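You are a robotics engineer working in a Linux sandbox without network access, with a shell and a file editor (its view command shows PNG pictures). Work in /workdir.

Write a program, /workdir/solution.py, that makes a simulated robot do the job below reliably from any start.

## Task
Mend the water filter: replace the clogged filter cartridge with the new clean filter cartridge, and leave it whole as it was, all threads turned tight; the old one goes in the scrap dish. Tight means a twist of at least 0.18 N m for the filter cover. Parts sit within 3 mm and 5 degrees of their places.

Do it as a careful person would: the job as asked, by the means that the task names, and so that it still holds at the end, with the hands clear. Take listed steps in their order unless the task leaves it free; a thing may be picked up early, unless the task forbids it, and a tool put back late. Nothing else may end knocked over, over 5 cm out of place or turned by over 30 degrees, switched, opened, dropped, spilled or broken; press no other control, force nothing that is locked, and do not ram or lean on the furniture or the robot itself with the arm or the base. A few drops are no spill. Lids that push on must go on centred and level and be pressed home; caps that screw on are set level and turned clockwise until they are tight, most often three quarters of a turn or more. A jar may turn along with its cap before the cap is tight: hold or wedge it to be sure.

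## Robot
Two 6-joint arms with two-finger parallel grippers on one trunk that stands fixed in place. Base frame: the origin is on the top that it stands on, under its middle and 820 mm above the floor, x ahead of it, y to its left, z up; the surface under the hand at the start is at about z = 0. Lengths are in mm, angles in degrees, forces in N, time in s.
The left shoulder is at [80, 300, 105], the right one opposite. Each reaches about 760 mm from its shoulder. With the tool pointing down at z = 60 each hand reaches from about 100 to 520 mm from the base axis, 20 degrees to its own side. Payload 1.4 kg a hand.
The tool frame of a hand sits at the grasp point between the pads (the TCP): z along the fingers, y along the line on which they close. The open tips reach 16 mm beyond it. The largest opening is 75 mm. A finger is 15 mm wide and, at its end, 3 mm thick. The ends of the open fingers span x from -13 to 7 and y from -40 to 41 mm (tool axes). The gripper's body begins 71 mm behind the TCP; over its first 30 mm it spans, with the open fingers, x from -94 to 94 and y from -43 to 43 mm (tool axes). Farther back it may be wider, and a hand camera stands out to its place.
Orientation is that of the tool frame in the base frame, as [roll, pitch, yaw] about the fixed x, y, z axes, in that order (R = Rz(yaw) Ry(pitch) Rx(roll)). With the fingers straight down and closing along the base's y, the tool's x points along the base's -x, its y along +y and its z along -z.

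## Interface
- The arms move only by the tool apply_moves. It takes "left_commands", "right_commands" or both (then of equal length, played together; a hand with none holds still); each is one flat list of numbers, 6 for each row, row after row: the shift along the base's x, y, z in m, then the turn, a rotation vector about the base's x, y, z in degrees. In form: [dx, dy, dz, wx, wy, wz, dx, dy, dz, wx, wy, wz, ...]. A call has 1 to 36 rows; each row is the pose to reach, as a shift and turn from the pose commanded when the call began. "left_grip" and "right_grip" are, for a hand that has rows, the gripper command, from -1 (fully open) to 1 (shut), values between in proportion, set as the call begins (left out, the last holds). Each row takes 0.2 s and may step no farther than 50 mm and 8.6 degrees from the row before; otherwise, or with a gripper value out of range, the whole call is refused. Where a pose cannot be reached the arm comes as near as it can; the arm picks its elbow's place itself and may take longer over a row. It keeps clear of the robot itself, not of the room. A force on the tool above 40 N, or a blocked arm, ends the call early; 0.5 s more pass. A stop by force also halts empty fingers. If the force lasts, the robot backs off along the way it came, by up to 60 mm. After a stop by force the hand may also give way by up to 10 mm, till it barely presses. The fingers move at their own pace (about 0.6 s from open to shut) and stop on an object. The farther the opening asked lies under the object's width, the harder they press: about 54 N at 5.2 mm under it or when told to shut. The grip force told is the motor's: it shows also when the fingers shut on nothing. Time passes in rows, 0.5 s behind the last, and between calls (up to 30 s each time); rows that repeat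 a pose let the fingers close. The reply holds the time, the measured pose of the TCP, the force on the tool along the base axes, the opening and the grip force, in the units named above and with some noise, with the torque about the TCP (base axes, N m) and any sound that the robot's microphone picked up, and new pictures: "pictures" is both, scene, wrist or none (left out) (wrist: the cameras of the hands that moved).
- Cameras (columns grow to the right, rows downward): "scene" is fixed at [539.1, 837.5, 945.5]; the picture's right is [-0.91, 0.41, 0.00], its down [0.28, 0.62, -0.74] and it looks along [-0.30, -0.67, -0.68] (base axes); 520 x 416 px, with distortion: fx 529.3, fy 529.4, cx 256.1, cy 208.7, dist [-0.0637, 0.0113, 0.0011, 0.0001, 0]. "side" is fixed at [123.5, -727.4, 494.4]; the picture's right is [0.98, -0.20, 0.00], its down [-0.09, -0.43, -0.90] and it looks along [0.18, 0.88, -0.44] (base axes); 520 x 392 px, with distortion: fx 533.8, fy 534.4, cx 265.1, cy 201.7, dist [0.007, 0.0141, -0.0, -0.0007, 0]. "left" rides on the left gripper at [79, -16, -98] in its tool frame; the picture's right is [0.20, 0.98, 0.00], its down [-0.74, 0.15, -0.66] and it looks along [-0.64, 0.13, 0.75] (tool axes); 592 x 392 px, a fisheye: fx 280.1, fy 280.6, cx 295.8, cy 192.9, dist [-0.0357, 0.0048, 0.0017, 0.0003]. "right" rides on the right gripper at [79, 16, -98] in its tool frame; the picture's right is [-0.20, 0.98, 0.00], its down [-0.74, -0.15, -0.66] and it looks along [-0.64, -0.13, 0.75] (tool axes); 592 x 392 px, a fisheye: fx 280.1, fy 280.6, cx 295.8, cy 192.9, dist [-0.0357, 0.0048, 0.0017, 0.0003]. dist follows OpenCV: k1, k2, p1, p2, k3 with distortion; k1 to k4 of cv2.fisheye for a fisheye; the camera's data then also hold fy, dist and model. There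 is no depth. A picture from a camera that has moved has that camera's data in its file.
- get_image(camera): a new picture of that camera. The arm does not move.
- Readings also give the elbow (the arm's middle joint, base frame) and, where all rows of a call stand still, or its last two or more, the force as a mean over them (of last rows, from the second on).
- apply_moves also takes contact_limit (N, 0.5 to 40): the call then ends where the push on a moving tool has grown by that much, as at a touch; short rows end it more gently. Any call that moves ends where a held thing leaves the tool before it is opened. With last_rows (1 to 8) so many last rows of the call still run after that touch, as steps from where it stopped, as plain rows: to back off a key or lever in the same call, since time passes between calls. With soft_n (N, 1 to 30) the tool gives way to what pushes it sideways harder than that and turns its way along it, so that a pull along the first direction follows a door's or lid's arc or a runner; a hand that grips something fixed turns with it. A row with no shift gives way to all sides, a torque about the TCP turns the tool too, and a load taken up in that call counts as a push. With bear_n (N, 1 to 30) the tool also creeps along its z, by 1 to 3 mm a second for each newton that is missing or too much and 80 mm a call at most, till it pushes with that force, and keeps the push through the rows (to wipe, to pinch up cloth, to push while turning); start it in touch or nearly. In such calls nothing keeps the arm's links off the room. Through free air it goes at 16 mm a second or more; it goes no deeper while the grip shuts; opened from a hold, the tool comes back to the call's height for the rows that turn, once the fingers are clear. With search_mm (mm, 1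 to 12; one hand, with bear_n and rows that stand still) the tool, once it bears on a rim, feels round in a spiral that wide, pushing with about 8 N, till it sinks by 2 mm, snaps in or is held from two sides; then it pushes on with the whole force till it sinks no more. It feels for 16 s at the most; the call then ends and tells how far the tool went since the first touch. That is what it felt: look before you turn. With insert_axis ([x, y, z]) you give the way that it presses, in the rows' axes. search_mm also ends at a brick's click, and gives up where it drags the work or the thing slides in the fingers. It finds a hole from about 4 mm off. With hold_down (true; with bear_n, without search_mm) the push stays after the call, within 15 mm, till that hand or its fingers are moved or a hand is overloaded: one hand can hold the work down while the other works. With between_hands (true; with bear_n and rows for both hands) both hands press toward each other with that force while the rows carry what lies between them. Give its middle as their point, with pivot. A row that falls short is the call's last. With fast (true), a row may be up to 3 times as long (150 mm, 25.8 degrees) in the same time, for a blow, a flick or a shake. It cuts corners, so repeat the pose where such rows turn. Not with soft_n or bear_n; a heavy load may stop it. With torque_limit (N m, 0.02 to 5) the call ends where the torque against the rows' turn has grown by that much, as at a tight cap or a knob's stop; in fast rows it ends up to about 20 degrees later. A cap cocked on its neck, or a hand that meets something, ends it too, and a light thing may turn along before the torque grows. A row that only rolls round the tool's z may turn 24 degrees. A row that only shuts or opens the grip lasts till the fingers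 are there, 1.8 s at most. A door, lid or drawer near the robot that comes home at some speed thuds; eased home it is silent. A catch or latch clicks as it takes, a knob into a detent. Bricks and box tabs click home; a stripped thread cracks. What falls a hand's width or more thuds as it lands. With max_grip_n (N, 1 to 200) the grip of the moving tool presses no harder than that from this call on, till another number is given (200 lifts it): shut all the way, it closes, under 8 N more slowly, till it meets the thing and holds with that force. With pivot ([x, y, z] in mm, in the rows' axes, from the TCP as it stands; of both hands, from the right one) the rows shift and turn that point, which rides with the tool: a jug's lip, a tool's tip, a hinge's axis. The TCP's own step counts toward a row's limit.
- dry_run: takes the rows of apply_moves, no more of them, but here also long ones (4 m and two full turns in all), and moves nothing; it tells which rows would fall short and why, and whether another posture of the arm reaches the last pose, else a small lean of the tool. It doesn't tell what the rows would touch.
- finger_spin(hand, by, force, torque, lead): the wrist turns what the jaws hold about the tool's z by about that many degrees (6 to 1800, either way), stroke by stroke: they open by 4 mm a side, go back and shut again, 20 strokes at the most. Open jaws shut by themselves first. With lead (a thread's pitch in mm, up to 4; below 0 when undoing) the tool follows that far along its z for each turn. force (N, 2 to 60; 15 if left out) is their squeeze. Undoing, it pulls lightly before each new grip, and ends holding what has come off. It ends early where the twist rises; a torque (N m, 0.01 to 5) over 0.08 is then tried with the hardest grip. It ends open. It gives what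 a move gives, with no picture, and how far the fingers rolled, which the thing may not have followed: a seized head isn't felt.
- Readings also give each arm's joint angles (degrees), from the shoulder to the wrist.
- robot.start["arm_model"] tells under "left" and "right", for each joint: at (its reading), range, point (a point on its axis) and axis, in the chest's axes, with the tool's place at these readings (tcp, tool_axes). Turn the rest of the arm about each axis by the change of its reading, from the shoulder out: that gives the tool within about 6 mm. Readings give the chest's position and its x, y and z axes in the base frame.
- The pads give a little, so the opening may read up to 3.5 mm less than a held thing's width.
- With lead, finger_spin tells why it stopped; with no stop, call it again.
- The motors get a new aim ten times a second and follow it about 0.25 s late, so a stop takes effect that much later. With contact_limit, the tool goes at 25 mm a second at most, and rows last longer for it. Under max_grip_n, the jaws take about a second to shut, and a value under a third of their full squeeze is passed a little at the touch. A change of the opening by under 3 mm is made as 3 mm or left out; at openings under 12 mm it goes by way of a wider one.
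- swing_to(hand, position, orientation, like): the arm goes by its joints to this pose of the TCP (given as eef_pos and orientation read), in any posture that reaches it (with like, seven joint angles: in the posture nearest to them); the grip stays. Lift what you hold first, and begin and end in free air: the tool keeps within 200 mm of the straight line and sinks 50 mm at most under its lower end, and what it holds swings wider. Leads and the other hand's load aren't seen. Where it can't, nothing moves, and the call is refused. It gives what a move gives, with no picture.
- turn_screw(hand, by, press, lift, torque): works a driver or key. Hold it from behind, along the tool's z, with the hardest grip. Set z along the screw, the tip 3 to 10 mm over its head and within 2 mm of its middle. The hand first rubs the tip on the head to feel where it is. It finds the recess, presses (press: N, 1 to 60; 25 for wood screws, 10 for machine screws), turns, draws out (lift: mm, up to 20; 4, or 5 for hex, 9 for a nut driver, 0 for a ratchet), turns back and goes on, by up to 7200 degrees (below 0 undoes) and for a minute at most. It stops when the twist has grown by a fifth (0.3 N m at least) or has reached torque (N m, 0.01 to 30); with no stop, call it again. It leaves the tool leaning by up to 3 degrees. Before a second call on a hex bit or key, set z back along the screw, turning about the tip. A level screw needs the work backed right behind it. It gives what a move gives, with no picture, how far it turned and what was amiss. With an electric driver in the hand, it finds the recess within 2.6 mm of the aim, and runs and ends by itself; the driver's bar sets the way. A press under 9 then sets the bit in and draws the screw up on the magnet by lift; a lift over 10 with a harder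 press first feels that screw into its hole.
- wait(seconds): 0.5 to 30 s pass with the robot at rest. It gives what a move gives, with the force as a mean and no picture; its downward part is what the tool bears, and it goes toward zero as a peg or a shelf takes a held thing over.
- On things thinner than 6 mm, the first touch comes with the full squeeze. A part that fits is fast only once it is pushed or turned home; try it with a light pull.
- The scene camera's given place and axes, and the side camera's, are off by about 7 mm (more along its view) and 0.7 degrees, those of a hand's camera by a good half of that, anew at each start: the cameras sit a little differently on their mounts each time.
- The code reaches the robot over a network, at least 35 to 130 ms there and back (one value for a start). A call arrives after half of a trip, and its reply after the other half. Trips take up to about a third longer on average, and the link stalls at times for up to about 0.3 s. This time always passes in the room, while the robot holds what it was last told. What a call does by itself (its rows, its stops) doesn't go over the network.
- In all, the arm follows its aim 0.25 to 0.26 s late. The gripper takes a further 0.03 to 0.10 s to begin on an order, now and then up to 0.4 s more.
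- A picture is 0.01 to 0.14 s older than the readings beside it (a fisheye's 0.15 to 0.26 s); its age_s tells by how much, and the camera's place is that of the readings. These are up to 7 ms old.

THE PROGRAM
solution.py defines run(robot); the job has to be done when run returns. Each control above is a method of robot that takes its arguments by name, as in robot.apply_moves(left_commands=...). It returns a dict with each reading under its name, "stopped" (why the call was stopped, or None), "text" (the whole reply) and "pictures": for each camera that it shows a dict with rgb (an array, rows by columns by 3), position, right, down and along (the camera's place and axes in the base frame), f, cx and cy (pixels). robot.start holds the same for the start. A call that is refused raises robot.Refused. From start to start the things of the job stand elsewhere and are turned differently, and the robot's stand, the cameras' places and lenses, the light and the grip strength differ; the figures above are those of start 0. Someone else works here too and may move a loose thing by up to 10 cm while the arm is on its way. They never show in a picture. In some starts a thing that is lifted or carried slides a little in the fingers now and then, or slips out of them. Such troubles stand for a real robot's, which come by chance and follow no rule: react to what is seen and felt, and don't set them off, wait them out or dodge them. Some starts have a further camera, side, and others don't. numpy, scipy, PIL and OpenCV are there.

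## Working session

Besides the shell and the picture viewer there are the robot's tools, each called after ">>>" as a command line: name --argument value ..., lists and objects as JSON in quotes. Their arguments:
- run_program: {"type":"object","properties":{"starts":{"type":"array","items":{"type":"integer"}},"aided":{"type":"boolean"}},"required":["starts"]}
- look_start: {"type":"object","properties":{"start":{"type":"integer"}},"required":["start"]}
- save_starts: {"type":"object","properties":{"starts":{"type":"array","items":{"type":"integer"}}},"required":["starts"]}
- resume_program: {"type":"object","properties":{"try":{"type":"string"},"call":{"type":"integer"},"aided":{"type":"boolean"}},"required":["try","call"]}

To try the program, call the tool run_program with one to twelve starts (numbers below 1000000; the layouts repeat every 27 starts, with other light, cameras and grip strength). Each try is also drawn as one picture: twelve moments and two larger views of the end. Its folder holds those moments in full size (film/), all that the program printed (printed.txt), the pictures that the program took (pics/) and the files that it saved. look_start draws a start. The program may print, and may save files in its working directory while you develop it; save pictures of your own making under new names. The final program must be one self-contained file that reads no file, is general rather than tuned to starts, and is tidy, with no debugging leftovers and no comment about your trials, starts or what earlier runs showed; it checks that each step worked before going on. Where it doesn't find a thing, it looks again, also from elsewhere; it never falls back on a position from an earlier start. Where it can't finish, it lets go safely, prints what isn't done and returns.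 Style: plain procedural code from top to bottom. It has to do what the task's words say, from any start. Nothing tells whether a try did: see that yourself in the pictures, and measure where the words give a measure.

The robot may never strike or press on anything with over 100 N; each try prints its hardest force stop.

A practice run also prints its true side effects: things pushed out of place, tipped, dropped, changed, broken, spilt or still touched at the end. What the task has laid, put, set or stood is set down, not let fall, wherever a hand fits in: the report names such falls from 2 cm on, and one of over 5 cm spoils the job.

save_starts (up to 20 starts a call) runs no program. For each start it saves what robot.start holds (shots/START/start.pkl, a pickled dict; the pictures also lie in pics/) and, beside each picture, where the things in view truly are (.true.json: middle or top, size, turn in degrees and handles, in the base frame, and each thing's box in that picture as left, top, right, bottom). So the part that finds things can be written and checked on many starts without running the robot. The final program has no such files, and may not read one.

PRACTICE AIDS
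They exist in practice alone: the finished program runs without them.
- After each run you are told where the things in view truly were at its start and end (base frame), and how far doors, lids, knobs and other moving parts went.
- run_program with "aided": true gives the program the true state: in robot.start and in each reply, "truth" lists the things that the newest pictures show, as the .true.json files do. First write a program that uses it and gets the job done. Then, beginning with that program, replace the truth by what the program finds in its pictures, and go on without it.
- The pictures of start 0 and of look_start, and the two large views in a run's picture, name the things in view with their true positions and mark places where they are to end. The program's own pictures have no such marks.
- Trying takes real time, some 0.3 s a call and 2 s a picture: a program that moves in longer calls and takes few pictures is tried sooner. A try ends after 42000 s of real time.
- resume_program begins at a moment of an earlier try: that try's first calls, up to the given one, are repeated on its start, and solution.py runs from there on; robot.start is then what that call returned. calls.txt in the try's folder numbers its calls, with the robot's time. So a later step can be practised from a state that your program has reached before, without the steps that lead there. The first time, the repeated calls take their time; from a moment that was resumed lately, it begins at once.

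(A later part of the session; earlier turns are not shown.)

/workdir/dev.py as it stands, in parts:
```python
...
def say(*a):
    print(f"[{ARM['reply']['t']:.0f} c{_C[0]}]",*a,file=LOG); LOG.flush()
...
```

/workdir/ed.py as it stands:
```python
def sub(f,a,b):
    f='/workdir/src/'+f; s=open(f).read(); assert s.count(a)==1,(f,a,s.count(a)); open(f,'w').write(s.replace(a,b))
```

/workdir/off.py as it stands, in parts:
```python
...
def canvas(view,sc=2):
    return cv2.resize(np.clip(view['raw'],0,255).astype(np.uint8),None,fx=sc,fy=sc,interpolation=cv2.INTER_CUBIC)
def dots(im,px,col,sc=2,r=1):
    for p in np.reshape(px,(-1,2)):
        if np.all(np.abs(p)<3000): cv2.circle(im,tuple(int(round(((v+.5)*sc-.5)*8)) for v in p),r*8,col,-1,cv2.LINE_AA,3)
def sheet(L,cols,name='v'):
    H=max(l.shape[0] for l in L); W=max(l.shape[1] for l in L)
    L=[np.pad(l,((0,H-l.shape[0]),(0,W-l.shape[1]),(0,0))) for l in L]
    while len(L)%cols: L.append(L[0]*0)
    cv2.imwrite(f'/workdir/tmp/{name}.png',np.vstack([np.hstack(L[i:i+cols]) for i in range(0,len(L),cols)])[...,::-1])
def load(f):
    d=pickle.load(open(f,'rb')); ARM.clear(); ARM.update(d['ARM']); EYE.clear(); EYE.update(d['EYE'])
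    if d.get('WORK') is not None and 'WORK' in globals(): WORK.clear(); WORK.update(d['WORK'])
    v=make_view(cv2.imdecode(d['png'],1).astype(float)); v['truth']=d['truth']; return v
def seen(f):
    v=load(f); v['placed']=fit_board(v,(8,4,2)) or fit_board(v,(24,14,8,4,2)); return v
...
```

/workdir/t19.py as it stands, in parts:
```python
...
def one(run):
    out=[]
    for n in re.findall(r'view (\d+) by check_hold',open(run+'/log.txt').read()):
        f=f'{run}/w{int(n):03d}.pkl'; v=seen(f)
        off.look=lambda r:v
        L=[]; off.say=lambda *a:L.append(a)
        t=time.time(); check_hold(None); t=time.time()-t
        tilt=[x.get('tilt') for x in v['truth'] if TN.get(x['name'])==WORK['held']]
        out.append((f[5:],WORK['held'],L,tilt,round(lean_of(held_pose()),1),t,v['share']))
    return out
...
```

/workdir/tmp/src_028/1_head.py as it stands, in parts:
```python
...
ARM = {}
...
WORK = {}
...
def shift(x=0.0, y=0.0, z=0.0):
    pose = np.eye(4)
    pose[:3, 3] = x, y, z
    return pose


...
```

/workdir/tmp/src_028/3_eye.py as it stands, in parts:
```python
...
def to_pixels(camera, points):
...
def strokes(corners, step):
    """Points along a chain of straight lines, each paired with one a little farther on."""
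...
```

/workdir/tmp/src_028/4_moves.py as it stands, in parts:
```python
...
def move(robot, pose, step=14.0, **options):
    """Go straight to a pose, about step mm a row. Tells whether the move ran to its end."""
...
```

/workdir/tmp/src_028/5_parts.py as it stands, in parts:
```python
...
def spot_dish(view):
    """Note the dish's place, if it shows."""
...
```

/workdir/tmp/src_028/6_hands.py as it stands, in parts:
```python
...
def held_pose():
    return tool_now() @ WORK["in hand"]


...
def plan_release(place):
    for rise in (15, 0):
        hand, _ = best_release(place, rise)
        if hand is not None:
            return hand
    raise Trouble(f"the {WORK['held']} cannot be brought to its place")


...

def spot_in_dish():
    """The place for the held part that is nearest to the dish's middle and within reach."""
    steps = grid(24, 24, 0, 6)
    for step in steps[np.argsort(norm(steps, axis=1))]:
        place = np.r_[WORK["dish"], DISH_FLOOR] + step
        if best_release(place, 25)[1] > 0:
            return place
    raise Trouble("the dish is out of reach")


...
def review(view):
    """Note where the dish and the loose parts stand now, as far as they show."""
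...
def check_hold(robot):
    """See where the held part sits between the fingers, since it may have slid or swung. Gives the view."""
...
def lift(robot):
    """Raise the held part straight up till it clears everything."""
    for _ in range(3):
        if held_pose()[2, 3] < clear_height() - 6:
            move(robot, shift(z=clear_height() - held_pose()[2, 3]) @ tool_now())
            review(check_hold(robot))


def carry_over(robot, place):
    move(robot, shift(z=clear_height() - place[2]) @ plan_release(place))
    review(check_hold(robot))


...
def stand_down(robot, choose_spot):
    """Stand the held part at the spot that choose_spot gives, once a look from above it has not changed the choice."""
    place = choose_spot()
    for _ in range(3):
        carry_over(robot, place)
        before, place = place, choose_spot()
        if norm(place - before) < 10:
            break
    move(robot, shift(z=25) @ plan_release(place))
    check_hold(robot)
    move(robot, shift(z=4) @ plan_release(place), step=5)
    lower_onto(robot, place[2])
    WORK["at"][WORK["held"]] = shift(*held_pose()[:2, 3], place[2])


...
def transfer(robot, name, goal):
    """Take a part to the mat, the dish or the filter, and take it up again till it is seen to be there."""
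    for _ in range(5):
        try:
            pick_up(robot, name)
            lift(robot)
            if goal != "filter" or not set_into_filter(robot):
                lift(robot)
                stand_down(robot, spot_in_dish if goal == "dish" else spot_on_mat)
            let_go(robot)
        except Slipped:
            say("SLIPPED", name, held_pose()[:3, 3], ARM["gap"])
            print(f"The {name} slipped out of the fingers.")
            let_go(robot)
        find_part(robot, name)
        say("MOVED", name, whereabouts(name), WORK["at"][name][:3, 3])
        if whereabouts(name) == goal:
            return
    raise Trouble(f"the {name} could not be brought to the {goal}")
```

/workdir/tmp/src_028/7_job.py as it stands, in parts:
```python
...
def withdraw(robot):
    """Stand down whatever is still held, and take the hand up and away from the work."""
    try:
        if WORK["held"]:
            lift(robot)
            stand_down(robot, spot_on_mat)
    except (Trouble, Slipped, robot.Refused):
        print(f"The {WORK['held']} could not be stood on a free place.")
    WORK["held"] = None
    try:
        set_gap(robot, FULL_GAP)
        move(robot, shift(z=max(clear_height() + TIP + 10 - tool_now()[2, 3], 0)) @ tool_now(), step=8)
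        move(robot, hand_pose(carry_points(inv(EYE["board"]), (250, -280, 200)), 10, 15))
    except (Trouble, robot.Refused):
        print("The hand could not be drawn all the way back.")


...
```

View /workdir/runs/028_start777/film.png

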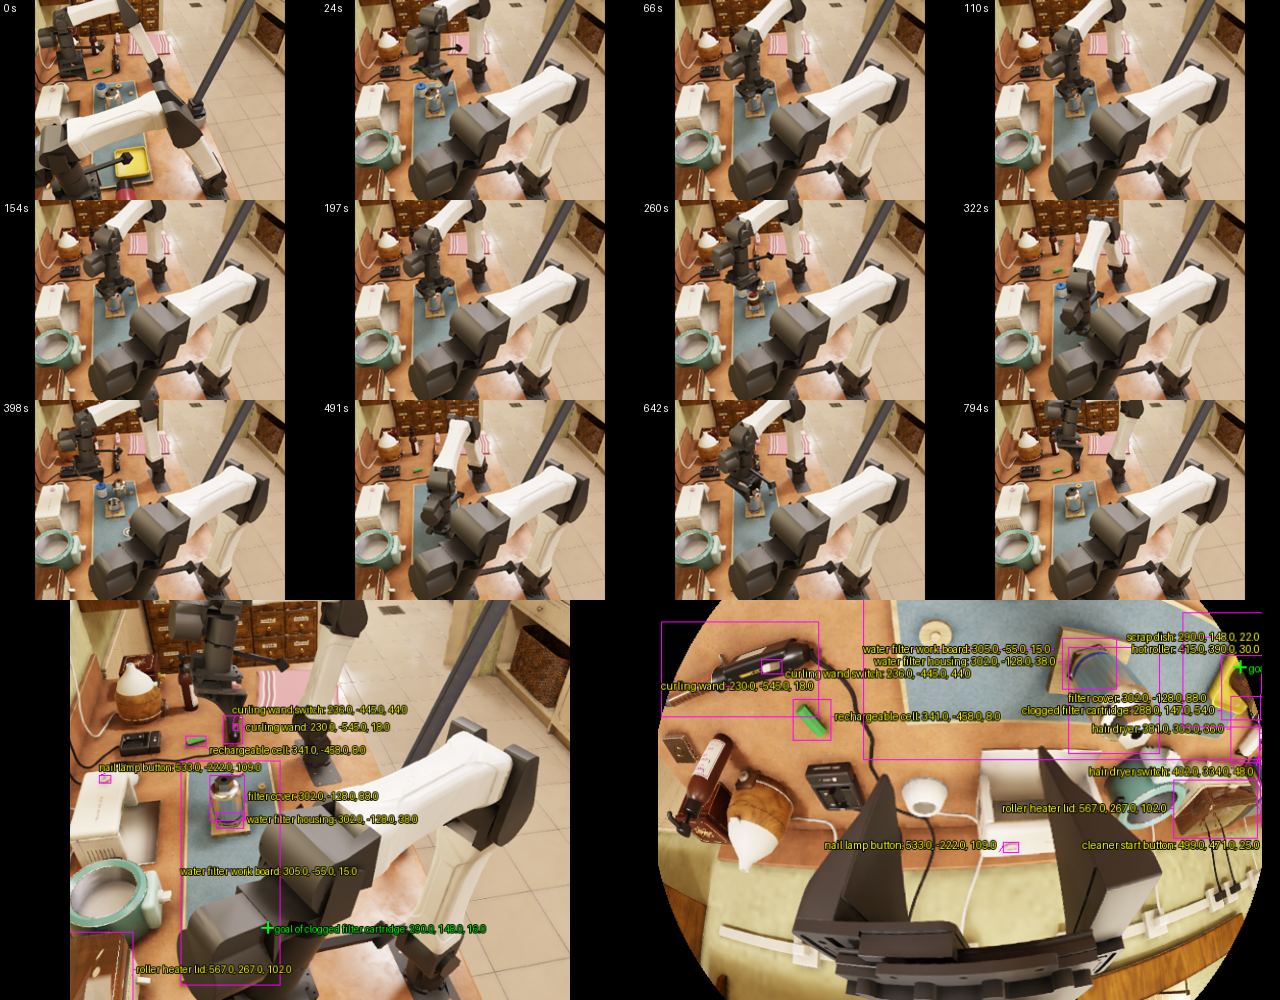

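```bash
cd /workdir && python3 - <<'EOF'
import json
d=json.load(open('/workdir/shots/0/pics/000_scene.true.json')) if __import__('os').path.exists('/workdir/shots/0/pics/000_scene.true.json') else None
import glob
for f in glob.glob('/workdir/shots/0/**/*.true.json',recursive=True)[:4]:
    d=json.load(open(f)); d=d if isinstance(d,list) else d.get('things',d)
    for x in d:
        if 'scrap' in x['name']: print(x)
EOF
cat > t21.py <<'EOF'
from off import *
import re
L=[]
for r in ('023_start8','023_start10','023_start14'):
    log=open(f'runs/{r}/log.txt').read(); i=log.index('spot_in_dish'); ns=re.findall(r'view (\d+) by',log[i:])[:2]
    for n in ns:
        v=seen(f'runs/{r}/w{int(n):03d}.pkl'); spot_dish(v); print(r,n,WORK['dish'],v['share'])
        im=canvas(v,1)
        for z,c in ((32,(255,0,255)),(12,(0,0,255))):
            h=55; dots(im,to_pixels(v['camera'],strokes([(-h,-h,z),(h,-h,z),(h,h,z),(-h,h,z),(-h,-h,z)],6)[0]+[-43,272,0]),c,1)
        L.append(im)
sheet(L,2)
EOF
python3 t21.py
```

```text
{'name': 'filter scrap', 'top': [284.0, 186.0, 16.0], 'size': [104.0, 104.0], 'yaw': -95.0}
{'name': 'scrap dish', 'centre': [284.0, 186.0, 22.0], 'size': [110.0, 110.0, 20.0], 'yaw': -95.0, 'tilt': 0, 'foot_top_z': [12.0, 32.0], 'box': [247, 195, 287, 230]}
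{'name': 'filter scrap', 'top': [284.0, 186.0, 16.0], 'size': [104.0, 104.0], 'yaw': -95.0}
{'name': 'scrap dish', 'centre': [284.0, 186.0, 22.0], 'size': [110.0, 110.0, 20.0], 'yaw': -95.0, 'tilt': 0, 'foot_top_z': [12.0, 32.0], 'box': [209, 280, 270, 333]}
{'name': 'filter scrap', 'top': [284.0, 186.0, 16.0], 'size': [104.0, 104.0], 'yaw': -95.0}
{'name': 'scrap dish', 'centre': [284.0, 186.0, 22.0], 'size': [110.0, 110.0, 20.0], 'yaw': -95.0, 'tilt': 0, 'foot_top_z': [12.0, 32.0]}
{'name': 'filter scrap', 'top': [284.0, 186.0, 16.0], 'size': [104.0, 104.0], 'yaw': -95.0}
{'name': 'scrap dish', 'centre': [284.0, 186.0, 22.0], 'size': [110.0, 110.0, 20.0], 'yaw': -95.0, 'tilt': 0, 'foot_top_z': [12.0, 32.0], 'box': [44, -114, 266, 67]}
023_start8 35 [-43. 272.] (np.int64(47), 72)
023_start8 36 [-43. 272.] (np.int64(51), 78)
023_start10 35 [-43. 272.] (np.int64(44), 66)
023_start10 36 [-43. 272.] (np.int64(46), 74)
023_start14 35 [-37. 274.] (np.int64(44), 63)
023_start14 36 [-43. 274.] (np.int64(43), 71)
```

View /workdir/tmp/v.png

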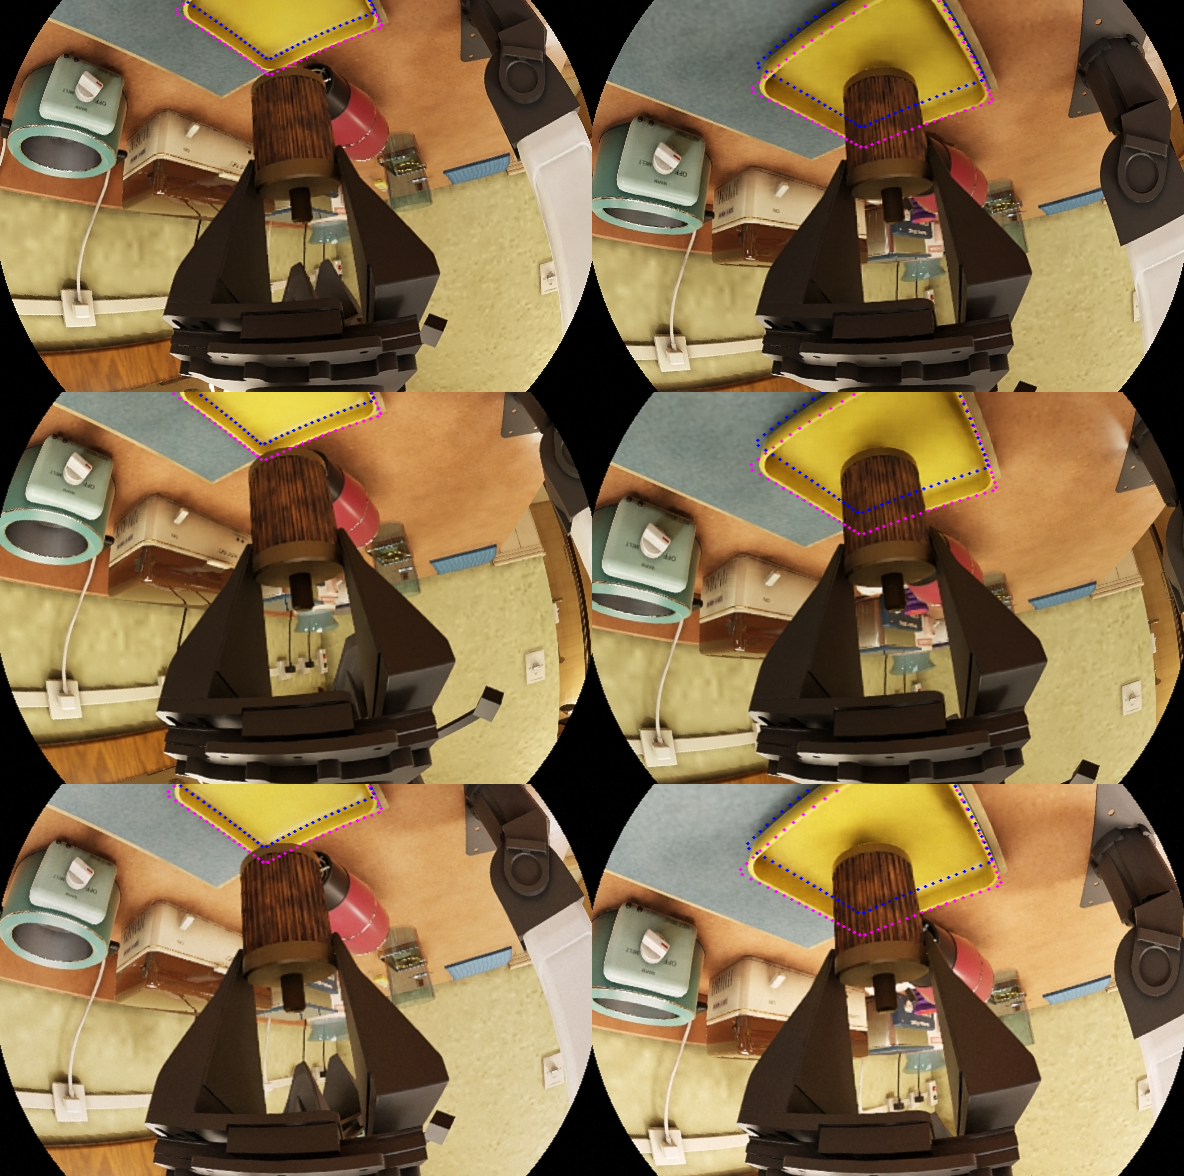

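```bash
cd /workdir && python3 - <<'EOF'
from ed import sub
sub('6_hands.py','''    """Stand the held part at the spot that choose_spot gives, once a look from above it has not changed the choice."""
    place = choose_spot()
    for _ in range(3):
        carry_over(robot, place)
        before, place = place, choose_spot()
        if norm(place - before) < 10:
            break
    move(robot, shift(z=25) @ plan_release(place))
    check_hold(robot)
''','''    """Stand the held part at the spot that choose_spot gives, once two looks on the way down leave that choice as it is."""
    for tries_left in range(3, -1, -1):
        lift(robot)
        place = choose_spot()
        carry_over(robot, place)
        if norm(choose_spot() - place) < 15 or not tries_left:
            move(robot, shift(z=25) @ plan_release(place))
            review(check_hold(robot))
            if norm(choose_spot() - place) < 15:
                break
''')
sub('6_hands.py','''                lift(robot)
                stand_down(robot, spot_in_dish''','''                stand_down(robot, spot_in_dish''')
sub('7_job.py','''            lift(robot)
            stand_down(robot, spot_on_mat)''','''            stand_down(robot, spot_on_mat)''')
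EOF
cat > chaos.py <<'EOF'
# practice only: opens the fingers in mid-carry
import os, random, re
_m=re.search(r'start(\d+)',os.getcwd()); _seed=int(_m.group(1)) if _m else random.randrange(10**6)
_rng=random.Random(_seed); _first=_seed%8; _T=[-1]; _armed=[False]
_transfer=transfer
def transfer(robot,*a):
    _T[0]+=1; _armed[0]=_T[0]>=_first; say('TRANSFER',_T[0],a,_seed,_first); return _transfer(robot,*a)
_send=send
def send(robot,commands,**o):
    f=sys._getframe(); names=[]
    while f: names.append(f.f_code.co_name); f=f.f_back
    if _armed[0] and WORK['held'] and 'carry_over' in names and len(commands)>4:
        _armed[0]=False; k=_rng.randrange(2,len(commands)-1)
        _send(robot,commands[:k]); _send(robot,commands[k:k+2],right_grip=-1.0)
        say('CHAOS drop',WORK['held'],held_pose()[:3,3]); ARM['reply']['text']+=' left the tool'; return False
    return _send(robot,commands,**o)
EOF
./build.sh dev.py chaos.py
```

```text
(no output)
```

>>> run_program --starts '[32,33,34,35,36,37,38,39]' --aided true

```text
start 32: the program ran to its end; ended at 286 s after 152 calls; force stops 0; side effects: none; picture: runs/029_start32/film.png
truly, at the start (base frame, mm): clean filter cartridge middle [373.0, -121.0, 50.0], turned -84.0 degrees; filter cover middle [312.0, -18.0, 88.0], turned -84.0 degrees; filter scrap top [242.0, 248.0, 16.0], turned -84.0 degrees; roller heater switch middle [426.0, 342.0, 28.0], turned to -0.0 degrees (shut 0.0, open 50.0); rechargeable cell middle [420.0, -333.0, 8.0], turned -64.0 degrees; curling wand switch middle [315.0, -343.0, 44.0], turned to -0.0 degrees (shut 0.0, open 50.0); wax heat dial middle [414.0, 190.0, 40.0], turned to 0.0 degrees (shut 0.0, open 140.0); roller heater lid middle [487.0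, 424.0, 102.0], turned to -0.0 degrees (shut 0.0, open 95.0); wax warmer middle [501.0, 199.0, 38.0], turned -84.0 degrees; curling wand middle [330.0, -442.0, 18.0], turned -84.0 degrees; sprung minus contact middle [544.0, -329.0, 24.0], slid to -0.0 (shut 0.0, open 4.0); roller heater middle [488.0, 424.0, 35.0], turned -84.0 degrees; battery charger middle [557.0, -328.0, 14.0], turned -84.0 degrees; curling wand cord middle [570.0, -233.0, 49.0]; scrap dish middle [242.0, 248.0, 22.0], turned -84.0 degrees; hair dryer switch middle [312.0, 454.0, 48.0], turned to -0.0 degrees (shut 0.0, open 50.0)
truly, at the end (base frame, mm): clean filter cartridge middle [373.0, -121.0, 50.0], turned -84.0 degrees; filter cover middle [307.0, -19.0, 89.0], turned 95.0 degrees; filter scrap top [242.0, 248.0, 16.0], turned -84.0 degrees; hair dryer switch middle [312.0, 454.0, 48.0], turned to -0.0 degrees (shut 0.0, open 50.0); curling wand switch middle [315.0, -343.0, 44.0], turned to -0.0 degrees (shut 0.0, open 50.0); hair dryer middle [298.0, 420.0, 36.0], turned -84.0 degrees; roller heater lid middle [487.0, 424.0, 102.0], turned to -0.0 degrees (shut 0.0, open 95.0); roller heater switch middle [426.0, 342.0, 28.0], turned to -0.0 degrees (shut 0.0, open 50.0); hot roller middle [313.0, 512.0, 30.0], turned 96.0 degrees; curling wand middle [330.0, -442.0, 18.0], turned -84.0 degrees; scrap dish middle [242.0, 248.0, 22.0], turned -84.0 degrees; roller heater middle [488.0, 424.0, 35.0], turned -84.0 degrees; rechargeable cell middle [420.0, -333.0, 8.0], turned -64.0 degrees; wax heat dial middle [414.0, 190.0, 40.0], turned to 0.0 degrees (shut 0.0, open 140.0); cleaner start button middle [378.0, 609.0, 25.0], slid to -0.0 (shut 0.0, open 3.0); lavender oil bottle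 pump middle [447.0, -515.0, 157.0], slid to -0.0 (shut 0.0, open 14.0)
truly, parts that move: roller heater switch turns from 0 (shut) to 50 (open) degrees: -0 at the start, -0 to -0 on the way, -0 at the end; curling wand switch turns from 0 (shut) to 50 (open) degrees: -0 at the start, -0 to -0 on the way, -0 at the end; wax heat dial turns from 0 (shut) to 140 (open) degrees: 0 at the start, 0 to 0 on the way, 0 at the end; roller heater lid turns from 0 (shut) to 95 (open) degrees: -0 at the start, -0 to -0 on the way, -0 at the end; sprung minus contact slides from 0 (shut) to 4 (open) mm: -0 at the start, -0 to -0 on the way, -0 at the end; hair dryer switch turns from 0 (shut) to 50 (open) degrees: -0 at the start, -0 to -0 on the way, -0 at the end; lavender oil bottle pump slides from 0 (shut) to 14 (open) mm: -0 at the start, -0 to -0 on the way, -0 at the end; cleaner start button slides from 0 (shut) to 3 (open) mm: -0 at the start, -0 to -0 on the way, -0 at the end
The cover slipped out of the fingers.
Stopped: the cover is not to be found. Not done: cover to the mat, gasket to the mat, strainer to the mat, old cartridge to the dish, new cartridge to the filter, strainer to the filter, gasket to the filter, cover screwed on tight.

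start 33: the program ran to its end; ended at 423 s after 260 calls; force stops 0; side effects: none; picture: runs/029_start33/film.png
truly, at the start (base frame, mm): clean filter cartridge middle [351.0, -168.0, 50.0], turned -91.0 degrees; filter cover middle [303.0, -59.0, 88.0], turned -91.0 degrees; filter scrap top [264.0, 213.0, 16.0], turned -91.0 degrees; roller heater switch middle [458.0, 285.0, 28.0], turned to -0.0 degrees (shut 0.0, open 50.0); hair dryer switch middle [358.0, 410.0, 48.0], turned to -0.0 degrees (shut 0.0, open 50.0); roller heater lid middle [529.0, 359.0, 102.0], turned to -0.0 degrees (shut 0.0, open 95.0); rechargeable cell middle [373.0, -385.0, 8.0], turned -71.0 degrees; hair dryer middle [340.0, 377.0, 36.0], turned -91.0 degrees; curling wand cord middle [534.0, -303.0, 49.0]; roller heater middle [530.0, 359.0, 35.0], turned -91.0 degrees; curling wand switch middle [268.0, -382.0, 44.0], turned to -0.0 degrees (shut 0.0, open 50.0); wax heat dial middle [428.0, 136.0, 40.0], turned to 0.0 degrees (shut 0.0, open 140.0); scrap dish middle [264.0, 213.0, 22.0], turned -91.0 degrees; toothbrush charger middle [545.0, -256.0, 17.0], turned -91.0 degrees; battery charger middle [510.0, -396.0, 14.0], turned -91.0 degrees; hot roller middle [366.0, 467.0, 30.0], turned 89.0 degrees
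truly, at the end (base frame, mm): clean filter cartridge middle [351.0, -168.0, 50.0], turned -91.0 degrees; mesh strainer middle [282.0, -2.0, 23.0], turned -74.0 degrees; filter gasket middle [249.0, 19.0, 15.0], turned -117.0 degrees; filter cover middle [275.0, -164.0, 51.0], turned 64.0 degrees; clogged filter cartridge middle [303.0, -59.0, 68.0], turned -87.0 degrees; filter scrap top [264.0, 213.0, 16.0], turned -91.0 degrees; hair dryer switch middle [358.0, 410.0, 48.0], turned to -0.0 degrees (shut 0.0, open 50.0); hair dryer middle [340.0, 377.0, 36.0], turned -91.0 degrees; curling wand switch middle [268.0, -382.0, 44.0], turned to -0.0 degrees (shut 0.0, open 50.0); hot roller middle [366.0, 467.0, 30.0], turned 89.0 degrees; roller heater lid middle [529.0, 359.0, 102.0], turned to -0.0 degrees (shut 0.0, open 95.0); curling wand middle [271.0, -482.0, 18.0], turned -91.0 degrees; roller heater switch middle [458.0, 285.0, 28.0], turned to -0.0 degrees (shut 0.0, open 50.0); rechargeable cell middle [373.0, -385.0, 8.0], turned -71.0 degrees; scrap dish middle [264.0, 213.0, 22.0], turned -91.0 degrees; cleaner start button middle [442.0, 555.0, 25.0], slid to -0.0 (shut 0.0, open 3.0)
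truly, parts that move: roller heater switch turns from 0 (shut) to 50 (open) degrees: -0 at the start, -0 to -0 on the way, -0 at the end; hair dryer switch turns from 0 (shut) to 50 (open) degrees: -0 at the start, -0 to -0 on the way, -0 at the end; roller heater lid turns from 0 (shut) to 95 (open) degrees: -0 at the start, -0 to -0 on the way, -0 at the end; curling wand switch turns from 0 (shut) to 50 (open) degrees: -0 at the start, -0 to -0 on the way, -0 at the end; wax heat dial turns from 0 (shut) to 140 (open) degrees: 0 at the start, 0 to 0 on the way, 0 at the end; nail lamp button slides from 0 (shut) to 3 (open) mm: -0 at the start, -0 to -0 on the way, -0 at the end; cleaner start button slides from 0 (shut) to 3 (open) mm: -0 at the start, -0 to -0 on the way, -0 at the end; ultrasonic cleaner lid turns from 0 (shut) to 100 (open) degrees: -0 at the start, -0 to -0 on the way, -0 at the end
The gasket slipped out of the fingers.
The strainer slipped out of the fingers.
Stopped: the strainer is not to be found. Not done: strainer to the mat, old cartridge to the dish, new cartridge to the filter, strainer to the filter, gasket to the filter, cover screwed on tight.

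start 34: the program ran to its end; ended at 384 s after 241 calls; force stops 0; side effects: filter spent was dropped, not set down; picture: runs/029_start34/film.png
truly, at the start (base frame, mm): clean filter cartridge middle [330.0, -217.0, 50.0], turned -96.0 degrees; filter cover middle [290.0, -105.0, 88.0], turned -96.0 degrees; filter scrap top [274.0, 170.0, 16.0], turned -96.0 degrees; hair dryer switch middle [384.0, 358.0, 48.0], turned to -0.0 degrees (shut 0.0, open 50.0); hair dryer middle [364.0, 327.0, 36.0], turned -96.0 degrees; roller heater switch middle [473.0, 226.0, 28.0], turned to -0.0 degrees (shut 0.0, open 50.0); curling wand cord middle [501.0, -366.0, 49.0]; hot roller middle [397.0, 414.0, 30.0], turned 84.0 degrees; roller heater lid middle [550.0, 294.0, 102.0], turned to -0.0 degrees (shut 0.0, open 95.0); nail lamp button middle [523.0, -196.0, 109.0], slid to -0.0 (shut 0.0, open 3.0); toothbrush charger middle [515.0, -321.0, 17.0], turned -96.0 degrees; roller heater middle [551.0, 294.0, 35.0], turned -96.0 degrees; rechargeable cell middle [334.0, -435.0, 8.0], turned -76.0 degrees; scrap dish middle [274.0, 170.0, 22.0], turned -96.0 degrees; sprung minus contact middle [457.0, -456.0, 24.0], slid to -0.0 (shut 0.0, open 4.0); battery charger middle [470.0, -457.0, 14.0], turned -96.0 degrees
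truly, at the end (base frame, mm): clean filter cartridge middle [330.0, -217.0, 50.0], turned -96.0 degrees; mesh strainer middle [263.0, 19.0, 17.0], turned -72.0 degrees; filter gasket middle [242.0, -25.0, 15.0], turned -68.0 degrees; filter cover middle [253.0, -208.0, 51.0], turned 56.0 degrees; clogged filter cartridge middle [427.0, -111.0, 21.0], turned -6.0 degrees; filter scrap top [274.0, 170.0, 16.0], turned -96.0 degrees; hair dryer switch middle [384.0, 358.0, 48.0], turned to -0.0 degrees (shut 0.0, open 50.0); hair dryer middle [364.0, 327.0, 36.0], turned -96.0 degrees; hot roller middle [397.0, 414.0, 30.0], turned 84.0 degrees; curling wand switch middle [229.0, -423.0, 44.0], turned to -0.0 degrees (shut 0.0, open 50.0); water filter housing middle [291.0, -105.0, 38.0], turned -93.0 degrees; rechargeable cell middle [334.0, -435.0, 8.0], turned -76.0 degrees; cleaner start button middle [479.0, 497.0, 25.0], slid to -0.0 (shut 0.0, open 3.0); curling wand middle [224.0, -523.0, 18.0], turned -96.0 degrees; roller heater lid middle [550.0, 294.0, 102.0], turned to -0.0 degrees (shut 0.0, open 95.0); roller heater switch middle [473.0, 226.0, 28.0], turned to -0.0 degrees (shut 0.0, open 50.0)
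truly, parts that move: hair dryer switch turns from 0 (shut) to 50 (open) degrees: -0 at the start, -0 to -0 on the way, -0 at the end; roller heater switch turns from 0 (shut) to 50 (open) degrees: -0 at the start, -0 to -0 on the way, -0 at the end; roller heater lid turns from 0 (shut) to 95 (open) degrees: -0 at the start, -0 to -0 on the way, -0 at the end; nail lamp button slides from 0 (shut) to 3 (open) mm: -0 at the start, -0 to -0 on the way, -0 at the end; sprung minus contact slides from 0 (shut) to 4 (open) mm: -0 at the start, -0 to -0 on the way, -0 at the end; curling wand switch turns from 0 (shut) to 50 (open) degrees: -0 at the start, -0 to -0 on the way, -0 at the end; cleaner start button slides from 0 (shut) to 3 (open) mm: -0 at the start, -0 to -0 on the way, -0 at the end; ultrasonic cleaner lid turns from 0 (shut) to 100 (open) degrees: -0 at the start, -0 to -0 on the way, -0 at the end
The strainer slipped out of the fingers.
The old cartridge slipped out of the fingers.
Stopped: the old cartridge is not to be found. Not done: old cartridge to the dish, new cartridge to the filter, strainer to the filter, gasket to the filter, cover screwed on tight.

start 35: the program ran to its end; ended at 407 s after 255 calls; force stops 0; side effects: filter spent was dropped, not set down; picture: runs/029_start35/film.png
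truly, at the start (base frame, mm): clean filter cartridge middle [363.0, -148.0, 50.0], turned -85.0 degrees; filter cover middle [304.0, -44.0, 88.0], turned -85.0 degrees; filter scrap top [239.0, 223.0, 16.0], turned -85.0 degrees; roller heater switch middle [424.0, 314.0, 28.0], turned to -0.0 degrees (shut 0.0, open 50.0); rechargeable cell middle [407.0, -361.0, 8.0], turned -65.0 degrees; roller heater lid middle [487.0, 395.0, 102.0], turned to -0.0 degrees (shut 0.0, open 95.0); curling wand switch middle [302.0, -369.0, 44.0], turned to -0.0 degrees (shut 0.0, open 50.0); wax heat dial middle [410.0, 162.0, 40.0], turned to 0.0 degrees (shut 0.0, open 140.0); roller heater middle [488.0, 395.0, 35.0], turned -85.0 degrees; sprung minus contact middle [532.0, -359.0, 24.0], slid to -0.0 (shut 0.0, open 4.0); curling wand cord middle [559.0, -263.0, 49.0]; hair dryer switch middle [312.0, 428.0, 48.0], turned to -0.0 degrees (shut 0.0, open 50.0); wax warmer middle [497.0, 170.0, 38.0], turned -85.0 degrees; curling wand middle [315.0, -468.0, 18.0], turned -85.0 degrees; battery charger middle [545.0, -358.0, 14.0], turned -85.0 degrees; hair dryer middle [298.0, 394.0, 36.0], turned -85.0 degrees
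truly, at the end (base frame, mm): clean filter cartridge middle [364.0, -148.0, 50.0], turned -85.0 degrees; mesh strainer middle [244.0, 71.0, 17.0], turned -66.0 degrees; filter gasket middle [243.0, 26.0, 15.0], turned -62.0 degrees; filter cover middle [287.0, -151.0, 51.0], turned 74.0 degrees; clogged filter cartridge middle [240.0, 71.0, 42.0], turned -16.0 degrees; filter scrap top [239.0, 223.0, 16.0], turned -85.0 degrees; hair dryer switch middle [312.0, 428.0, 48.0], turned to -0.0 degrees (shut 0.0, open 50.0); curling wand switch middle [302.0, -369.0, 44.0], turned to -0.0 degrees (shut 0.0, open 50.0); hair dryer middle [298.0, 394.0, 36.0], turned -85.0 degrees; hot roller middle [315.0, 485.0, 30.0], turned 95.0 degrees; roller heater lid middle [487.0, 395.0, 102.0], turned to -0.0 degrees (shut 0.0, open 95.0); roller heater switch middle [424.0, 314.0, 28.0], turned to -0.0 degrees (shut 0.0, open 50.0); curling wand middle [315.0, -468.0, 18.0], turned -85.0 degrees; rechargeable cell middle [407.0, -361.0, 8.0], turned -65.0 degrees; roller heater middle [488.0, 395.0, 35.0], turned -85.0 degrees; scrap dish middle [239.0, 223.0, 22.0], turned -85.0 degrees
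truly, parts that move: roller heater switch turns from 0 (shut) to 50 (open) degrees: -0 at the start, -0 to -0 on the way, -0 at the end; roller heater lid turns from 0 (shut) to 95 (open) degrees: -0 at the start, -0 to -0 on the way, -0 at the end; curling wand switch turns from 0 (shut) to 50 (open) degrees: -0 at the start, -0 to -0 on the way, -0 at the end; wax heat dial turns from 0 (shut) to 140 (open) degrees: 0 at the start, 0 to 0 on the way, 0 at the end; sprung minus contact slides from 0 (shut) to 4 (open) mm: -0 at the start, -0 to -0 on the way, -0 at the end; hair dryer switch turns from 0 (shut) to 50 (open) degrees: -0 at the start, -0 to -0 on the way, -0 at the end; nail lamp button slides from 0 (shut) to 3 (open) mm: -0 at the start, -0 to -0 on the way, -0 at the end; lavender oil bottle pump slides from 0 (shut) to 14 (open) mm: -0 at the start, -0 to -0 on the way, -0 at the end
The old cartridge slipped out of the fingers.
Stopped: the old cartridge is not to be found. Not done: old cartridge to the dish, new cartridge to the filter, strainer to the filter, gasket to the filter, cover screwed on tight.

start 36: the program ran to its end; ended at 639 s after 446 calls; force stops 0; side effects: none; picture: runs/029_start36/film.png
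truly, at the start (base frame, mm): clean filter cartridge middle [328.0, -195.0, 50.0], turned -97.0 degrees; filter cover middle [291.0, -82.0, 88.0], turned -97.0 degrees; filter scrap top [280.0, 194.0, 16.0], turned -97.0 degrees; hair dryer switch middle [393.0, 380.0, 48.0], turned to -0.0 degrees (shut 0.0, open 50.0); hair dryer middle [372.0, 349.0, 36.0], turned -97.0 degrees; roller heater switch middle [480.0, 246.0, 28.0], turned to -0.0 degrees (shut 0.0, open 50.0); curling wand cord middle [496.0, -347.0, 49.0]; toothbrush charger middle [512.0, -302.0, 17.0], turned -97.0 degrees; roller heater lid middle [557.0, 312.0, 102.0], turned to -0.0 degrees (shut 0.0, open 95.0); hot roller middle [406.0, 436.0, 30.0], turned 83.0 degrees; nail lamp button middle [521.0, -177.0, 109.0], slid to -0.0 (shut 0.0, open 3.0); rechargeable cell middle [328.0, -412.0, 8.0], turned -77.0 degrees; sprung minus contact middle [451.0, -435.0, 24.0], slid to -0.0 (shut 0.0, open 4.0); scrap dish middle [280.0, 194.0, 22.0], turned -97.0 degrees; roller heater middle [558.0, 312.0, 35.0], turned -97.0 degrees; battery charger middle [464.0, -437.0, 14.0], turned -97.0 degrees
truly, at the end (base frame, mm): clean filter cartridge middle [290.0, -82.0, 68.0], turned -66.0 degrees; mesh strainer middle [290.0, -82.0, 95.0], turned -54.0 degrees; filter gasket middle [254.0, -19.0, 15.0], turned -77.0 degrees; filter cover middle [252.0, -183.0, 51.0], turned 63.0 degrees; clogged filter cartridge middle [279.0, 191.0, 54.0], turned -61.0 degrees; filter scrap top [280.0, 194.0, 16.0], turned -97.0 degrees; hair dryer middle [372.0, 349.0, 36.0], turned -97.0 degrees; hair dryer switch middle [393.0, 380.0, 48.0], turned to -0.0 degrees (shut 0.0, open 50.0); curling wand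 switch middle [224.0, -399.0, 44.0], turned to -0.0 degrees (shut 0.0, open 50.0); hot roller middle [406.0, 436.0, 30.0], turned 83.0 degrees; rechargeable cell middle [328.0, -412.0, 8.0], turned -77.0 degrees; curling wand middle [217.0, -499.0, 18.0], turned -97.0 degrees; water filter housing middle [291.0, -82.0, 38.0], turned -94.0 degrees; scrap dish middle [280.0, 194.0, 22.0], turned -97.0 degrees; roller heater lid middle [557.0, 312.0, 102.0], turned to -0.0 degrees (shut 0.0, open 95.0); roller heater switch middle [480.0, 246.0, 28.0], turned to -0.0 degrees (shut 0.0, open 50.0)
truly, parts that move: hair dryer switch turns from 0 (shut) to 50 (open) degrees: -0 at the start, -0 to -0 on the way, -0 at the end; roller heater switch turns from 0 (shut) to 50 (open) degrees: -0 at the start, -0 to -0 on the way, -0 at the end; roller heater lid turns from 0 (shut) to 95 (open) degrees: -0 at the start, -0 to -0 on the way, -0 at the end; nail lamp button slides from 0 (shut) to 3 (open) mm: -0 at the start, -0 to -0 on the way, -0 at the end; sprung minus contact slides from 0 (shut) to 4 (open) mm: -0 at the start, -0 to -0 on the way, -0 at the end; curling wand switch turns from 0 (shut) to 50 (open) degrees: -0 at the start, -0 to -0 on the way, -0 at the end; cleaner start button slides from 0 (shut) to 3 (open) mm: -0 at the start, -0 to -0 on the way, -0 at the end; wax heat dial turns from 0 (shut) to 140 (open) degrees: 0 at the start, 0 to 0 on the way, 0 at the end
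The new cartridge slipped out of the fingers.
The strainer slipped out of the fingers.
The gasket slipped out of the fingers.
Stopped: the gasket is not to be found. Not done: gasket to the filter, cover screwed on tight.

start 37: the program ran to its end; ended at 716 s after 495 calls; force stops 0; side effects: none; picture: runs/029_start37/film.png
truly, at the start (base frame, mm): clean filter cartridge middle [361.0, -166.0, 50.0], turned -92.0 degrees; filter cover middle [315.0, -56.0, 88.0], turned -92.0 degrees; filter scrap top [283.0, 218.0, 16.0], turned -92.0 degrees; roller heater switch middle [478.0, 285.0, 28.0], turned to -0.0 degrees (shut 0.0, open 50.0); hair dryer switch middle [381.0, 412.0, 48.0], turned to -0.0 degrees (shut 0.0, open 50.0); hair dryer middle [363.0, 380.0, 36.0], turned -92.0 degrees; rechargeable cell middle [378.0, -383.0, 8.0], turned -72.0 degrees; curling wand cord middle [541.0, -305.0, 49.0]; scrap dish middle [283.0, 218.0, 22.0], turned -92.0 degrees; roller heater lid middle [551.0, 357.0, 102.0], turned to -0.0 degrees (shut 0.0, open 95.0); curling wand switch middle [273.0, -378.0, 44.0], turned to -0.0 degrees (shut 0.0, open 50.0); wax heat dial middle [445.0, 136.0, 40.0], turned to 0.0 degrees (shut 0.0, open 140.0); roller heater middle [552.0, 357.0, 35.0], turned -92.0 degrees; battery charger middle [515.0, -397.0, 14.0], turned -92.0 degrees; toothbrush charger middle [553.0, -258.0, 17.0], turned -92.0 degrees; hot roller middle [391.0, 469.0, 30.0], turned 88.0 degrees
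truly, at the end (base frame, mm): clean filter cartridge middle [316.0, -56.0, 68.0], turned -73.0 degrees; mesh strainer middle [316.0, -57.0, 95.0], turned -91.0 degrees; filter gasket middle [316.0, -57.0, 102.0], turned -4.0 degrees; filter cover middle [141.0, -13.0, 32.0], turned -78.0 degrees; clogged filter cartridge middle [283.0, 214.0, 54.0], turned -57.0 degrees; filter scrap top [283.0, 218.0, 16.0], turned -92.0 degrees; hair dryer middle [363.0, 380.0, 36.0], turned -92.0 degrees; hair dryer switch middle [381.0, 412.0, 48.0], turned to -0.0 degrees (shut 0.0, open 50.0); curling wand switch middle [273.0, -378.0, 44.0], turned to -0.0 degrees (shut 0.0, open 50.0); hot roller middle [391.0, 469.0, 30.0], turned 88.0 degrees; curling wand middle [274.0, -478.0, 18.0], turned -92.0 degrees; rechargeable cell middle [378.0, -383.0, 8.0], turned -72.0 degrees; scrap dish middle [283.0, 218.0, 22.0], turned -92.0 degrees; roller heater lid middle [551.0, 357.0, 102.0], turned to -0.0 degrees (shut 0.0, open 95.0); roller heater switch middle [478.0, 285.0, 28.0], turned to -0.0 degrees (shut 0.0, open 50.0); cleaner start button middle [468.0, 556.0, 25.0], slid to -0.0 (shut 0.0, open 3.0)
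truly, parts that move: roller heater switch turns from 0 (shut) to 50 (open) degrees: -0 at the start, -0 to -0 on the way, -0 at the end; hair dryer switch turns from 0 (shut) to 50 (open) degrees: -0 at the start, -0 to -0 on the way, -0 at the end; roller heater lid turns from 0 (shut) to 95 (open) degrees: -0 at the start, -0 to -0 on the way, -0 at the end; curling wand switch turns from 0 (shut) to 50 (open) degrees: -0 at the start, -0 to -0 on the way, -0 at the end; wax heat dial turns from 0 (shut) to 140 (open) degrees: 0 at the start, 0 to 0 on the way, 0 at the end; nail lamp button slides from 0 (shut) to 3 (open) mm: -0 at the start, -0 to -0 on the way, -0 at the end; cleaner start button slides from 0 (shut) to 3 (open) mm: -0 at the start, -0 to -0 on the way, -0 at the end; ultrasonic cleaner lid turns from 0 (shut) to 100 (open) degrees: -0 at the start, -0 to -0 on the way, -0 at the end
The strainer slipped out of the fingers.
The gasket slipped out of the fingers.
The cover slipped out of the fingers.
Stopped: the cover is not to be found. Not done: cover screwed on tight.

start 38: the program ran to its end; ended at 567 s after 383 calls; force stops 0; side effects: none; picture: runs/029_start38/film.png
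truly, at the start (base frame, mm): clean filter cartridge middle [340.0, -211.0, 50.0], turned -97.0 degrees; filter cover middle [303.0, -98.0, 88.0], turned -97.0 degrees; filter scrap top [291.0, 177.0, 16.0], turned -97.0 degrees; hair dryer switch middle [404.0, 363.0, 48.0], turned to -0.0 degrees (shut 0.0, open 50.0); hair dryer middle [383.0, 332.0, 36.0], turned -97.0 degrees; roller heater switch middle [491.0, 229.0, 28.0], turned to -0.0 degrees (shut 0.0, open 50.0); curling wand cord middle [509.0, -363.0, 49.0]; hot roller middle [418.0, 419.0, 30.0], turned 83.0 degrees; nail lamp button middle [534.0, -193.0, 109.0], slid to -0.0 (shut 0.0, open 3.0); toothbrush charger middle [524.0, -318.0, 17.0], turned -97.0 degrees; roller heater lid middle [569.0, 296.0, 102.0], turned to -0.0 degrees (shut 0.0, open 95.0); scrap dish middle [291.0, 177.0, 22.0], turned -97.0 degrees; rechargeable cell middle [341.0, -429.0, 8.0], turned -77.0 degrees; roller heater middle [570.0, 296.0, 35.0], turned -97.0 degrees; sprung minus contact middle [464.0, -452.0, 24.0], slid to -0.0 (shut 0.0, open 4.0); battery charger middle [476.0, -453.0, 14.0], turned -97.0 degrees
truly, at the end (base frame, mm): clean filter cartridge middle [302.0, -99.0, 68.0], turned -74.0 degrees; mesh strainer middle [301.0, -99.0, 95.0], turned -88.0 degrees; filter gasket middle [266.0, -48.0, 22.0], turned 117.0 degrees; filter cover middle [264.0, -199.0, 51.0], turned 74.0 degrees; clogged filter cartridge middle [288.0, 172.0, 54.0], turned -67.0 degrees; filter scrap top [291.0, 177.0, 16.0], turned -97.0 degrees; hair dryer middle [383.0, 332.0, 36.0], turned -97.0 degrees; hair dryer switch middle [404.0, 363.0, 48.0], turned to -0.0 degrees (shut 0.0, open 50.0); hot roller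 middle [418.0, 419.0, 30.0], turned 83.0 degrees; curling wand switch middle [236.0, -416.0, 44.0], turned to -0.0 degrees (shut 0.0, open 50.0); water filter housing middle [303.0, -98.0, 38.0], turned -93.0 degrees; curling wand middle [230.0, -516.0, 18.0], turned -97.0 degrees; rechargeable cell middle [341.0, -429.0, 8.0], turned -77.0 degrees; cleaner start button middle [501.0, 500.0, 25.0], slid to -0.0 (shut 0.0, open 3.0); scrap dish middle [291.0, 177.0, 22.0], turned -97.0 degrees; roller heater lid middle [569.0, 296.0, 102.0], turned to -0.0 degrees (shut 0.0, open 95.0)
truly, parts that move: hair dryer switch turns from 0 (shut) to 50 (open) degrees: -0 at the start, -0 to -0 on the way, -0 at the end; roller heater switch turns from 0 (shut) to 50 (open) degrees: -0 at the start, -0 to -0 on the way, -0 at the end; nail lamp button slides from 0 (shut) to 3 (open) mm: -0 at the start, -0 to -0 on the way, -0 at the end; roller heater lid turns from 0 (shut) to 95 (open) degrees: -0 at the start, -0 to -0 on the way, -0 at the end; sprung minus contact slides from 0 (shut) to 4 (open) mm: -0 at the start, -0 to -0 on the way, -0 at the end; curling wand switch turns from 0 (shut) to 50 (open) degrees: -0 at the start, -0 to -0 on the way, -0 at the end; cleaner start button slides from 0 (shut) to 3 (open) mm: -0 at the start, -0 to -0 on the way, -0 at the end; ultrasonic cleaner lid turns from 0 (shut) to 100 (open) degrees: -0 at the start, -0 to -0 on the way, -0 at the end
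The gasket slipped out of the fingers.
Stopped: the gasket is not to be found. Not done: gasket to the filter, cover screwed on tight.

start 39: the program ran to its end; ended at 691 s after 454 calls; force stops 0; side effects: none; picture: runs/029_start39/film.png
truly, at the start (base frame, mm): clean filter cartridge middle [284.0, -162.0, 50.0], turned -93.0 degrees; filter cover middle [240.0, -51.0, 88.0], turned -93.0 degrees; filter scrap top [210.0, 222.0, 16.0], turned -93.0 degrees; curling wand cord middle [463.0, -302.0, 49.0]; roller heater switch middle [406.0, 288.0, 28.0], turned to -0.0 degrees (shut 0.0, open 50.0); roller heater lid middle [480.0, 359.0, 102.0], turned to -0.0 degrees (shut 0.0, open 95.0); toothbrush charger middle [475.0, -256.0, 17.0], turned -93.0 degrees; sprung minus contact middle [423.0, -394.0, 24.0], slid to -0.0 (shut 0.0, open 4.0); roller heater middle [480.0, 359.0, 35.0], turned -93.0 degrees; battery charger middle [436.0, -394.0, 14.0], turned -93.0 degrees; rechargeable cell middle [299.0, -379.0, 8.0], turned -73.0 degrees; hair dryer switch middle [311.0, 416.0, 48.0], turned to -0.0 degrees (shut 0.0, open 50.0); battery charger cord middle [560.0, -349.0, 86.0]; nail lamp button middle [476.0, -131.0, 109.0], slid to -0.0 (shut 0.0, open 3.0); wax heat dial middle [372.0, 139.0, 40.0], turned to 0.0 degrees (shut 0.0, open 140.0); wax warmer middle [459.0, 135.0, 38.0], turned -93.0 degrees
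truly, at the end (base frame, mm): clean filter cartridge middle [239.0, -52.0, 68.0], turned -69.0 degrees; mesh strainer middle [238.0, -52.0, 95.0], turned -84.0 degrees; filter gasket middle [238.0, -52.0, 102.0], turned -83.0 degrees; filter cover middle [216.0, -128.0, 51.0], turned 67.0 degrees; clogged filter cartridge middle [209.0, 216.0, 54.0], turned -56.0 degrees; filter scrap top [210.0, 222.0, 16.0], turned -93.0 degrees; hair dryer switch middle [311.0, 416.0, 48.0], turned to -0.0 degrees (shut 0.0, open 50.0); curling wand switch middle [194.0, -372.0, 44.0], turned to -0.0 degrees (shut 0.0, open 50.0); hair dryer middle [292.0, 384.0, 36.0], turned -93.0 degrees; hot roller middle [321.0, 472.0, 30.0], turned 87.0 degrees; roller heater lid middle [480.0, 359.0, 102.0], turned to -0.0 degrees (shut 0.0, open 95.0); rechargeable cell middle [299.0, -379.0, 8.0], turned -73.0 degrees; curling wand middle [194.0, -473.0, 18.0], turned -93.0 degrees; roller heater switch middle [406.0, 288.0, 28.0], turned to -0.0 degrees (shut 0.0, open 50.0); roller heater middle [480.0, 359.0, 35.0], turned -93.0 degrees; cleaner start button middle [399.0, 559.0, 25.0], slid to -0.0 (shut 0.0, open 3.0)
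truly, parts that move: roller heater switch turns from 0 (shut) to 50 (open) degrees: -0 at the start, -0 to -0 on the way, -0 at the end; roller heater lid turns from 0 (shut) to 95 (open) degrees: -0 at the start, -0 to -0 on the way, -0 at the end; sprung minus contact slides from 0 (shut) to 4 (open) mm: -0 at the start, -0 to -0 on the way, -0 at the end; hair dryer switch turns from 0 (shut) to 50 (open) degrees: -0 at the start, -0 to -0 on the way, -0 at the end; nail lamp button slides from 0 (shut) to 3 (open) mm: -0 at the start, -0 to -0 on the way, -0 at the end; wax heat dial turns from 0 (shut) to 140 (open) degrees: 0 at the start, 0 to 0 on the way, 0 at the end; curling wand switch turns from 0 (shut) to 50 (open) degrees: -0 at the start, -0 to -0 on the way, -0 at the end; cleaner start button slides from 0 (shut) to 3 (open) mm: -0 at the start, -0 to -0 on the way, -0 at the end
The cover slipped out of the fingers.
Stopped: the cover is not to be found. Not done: cover screwed on tight.
```

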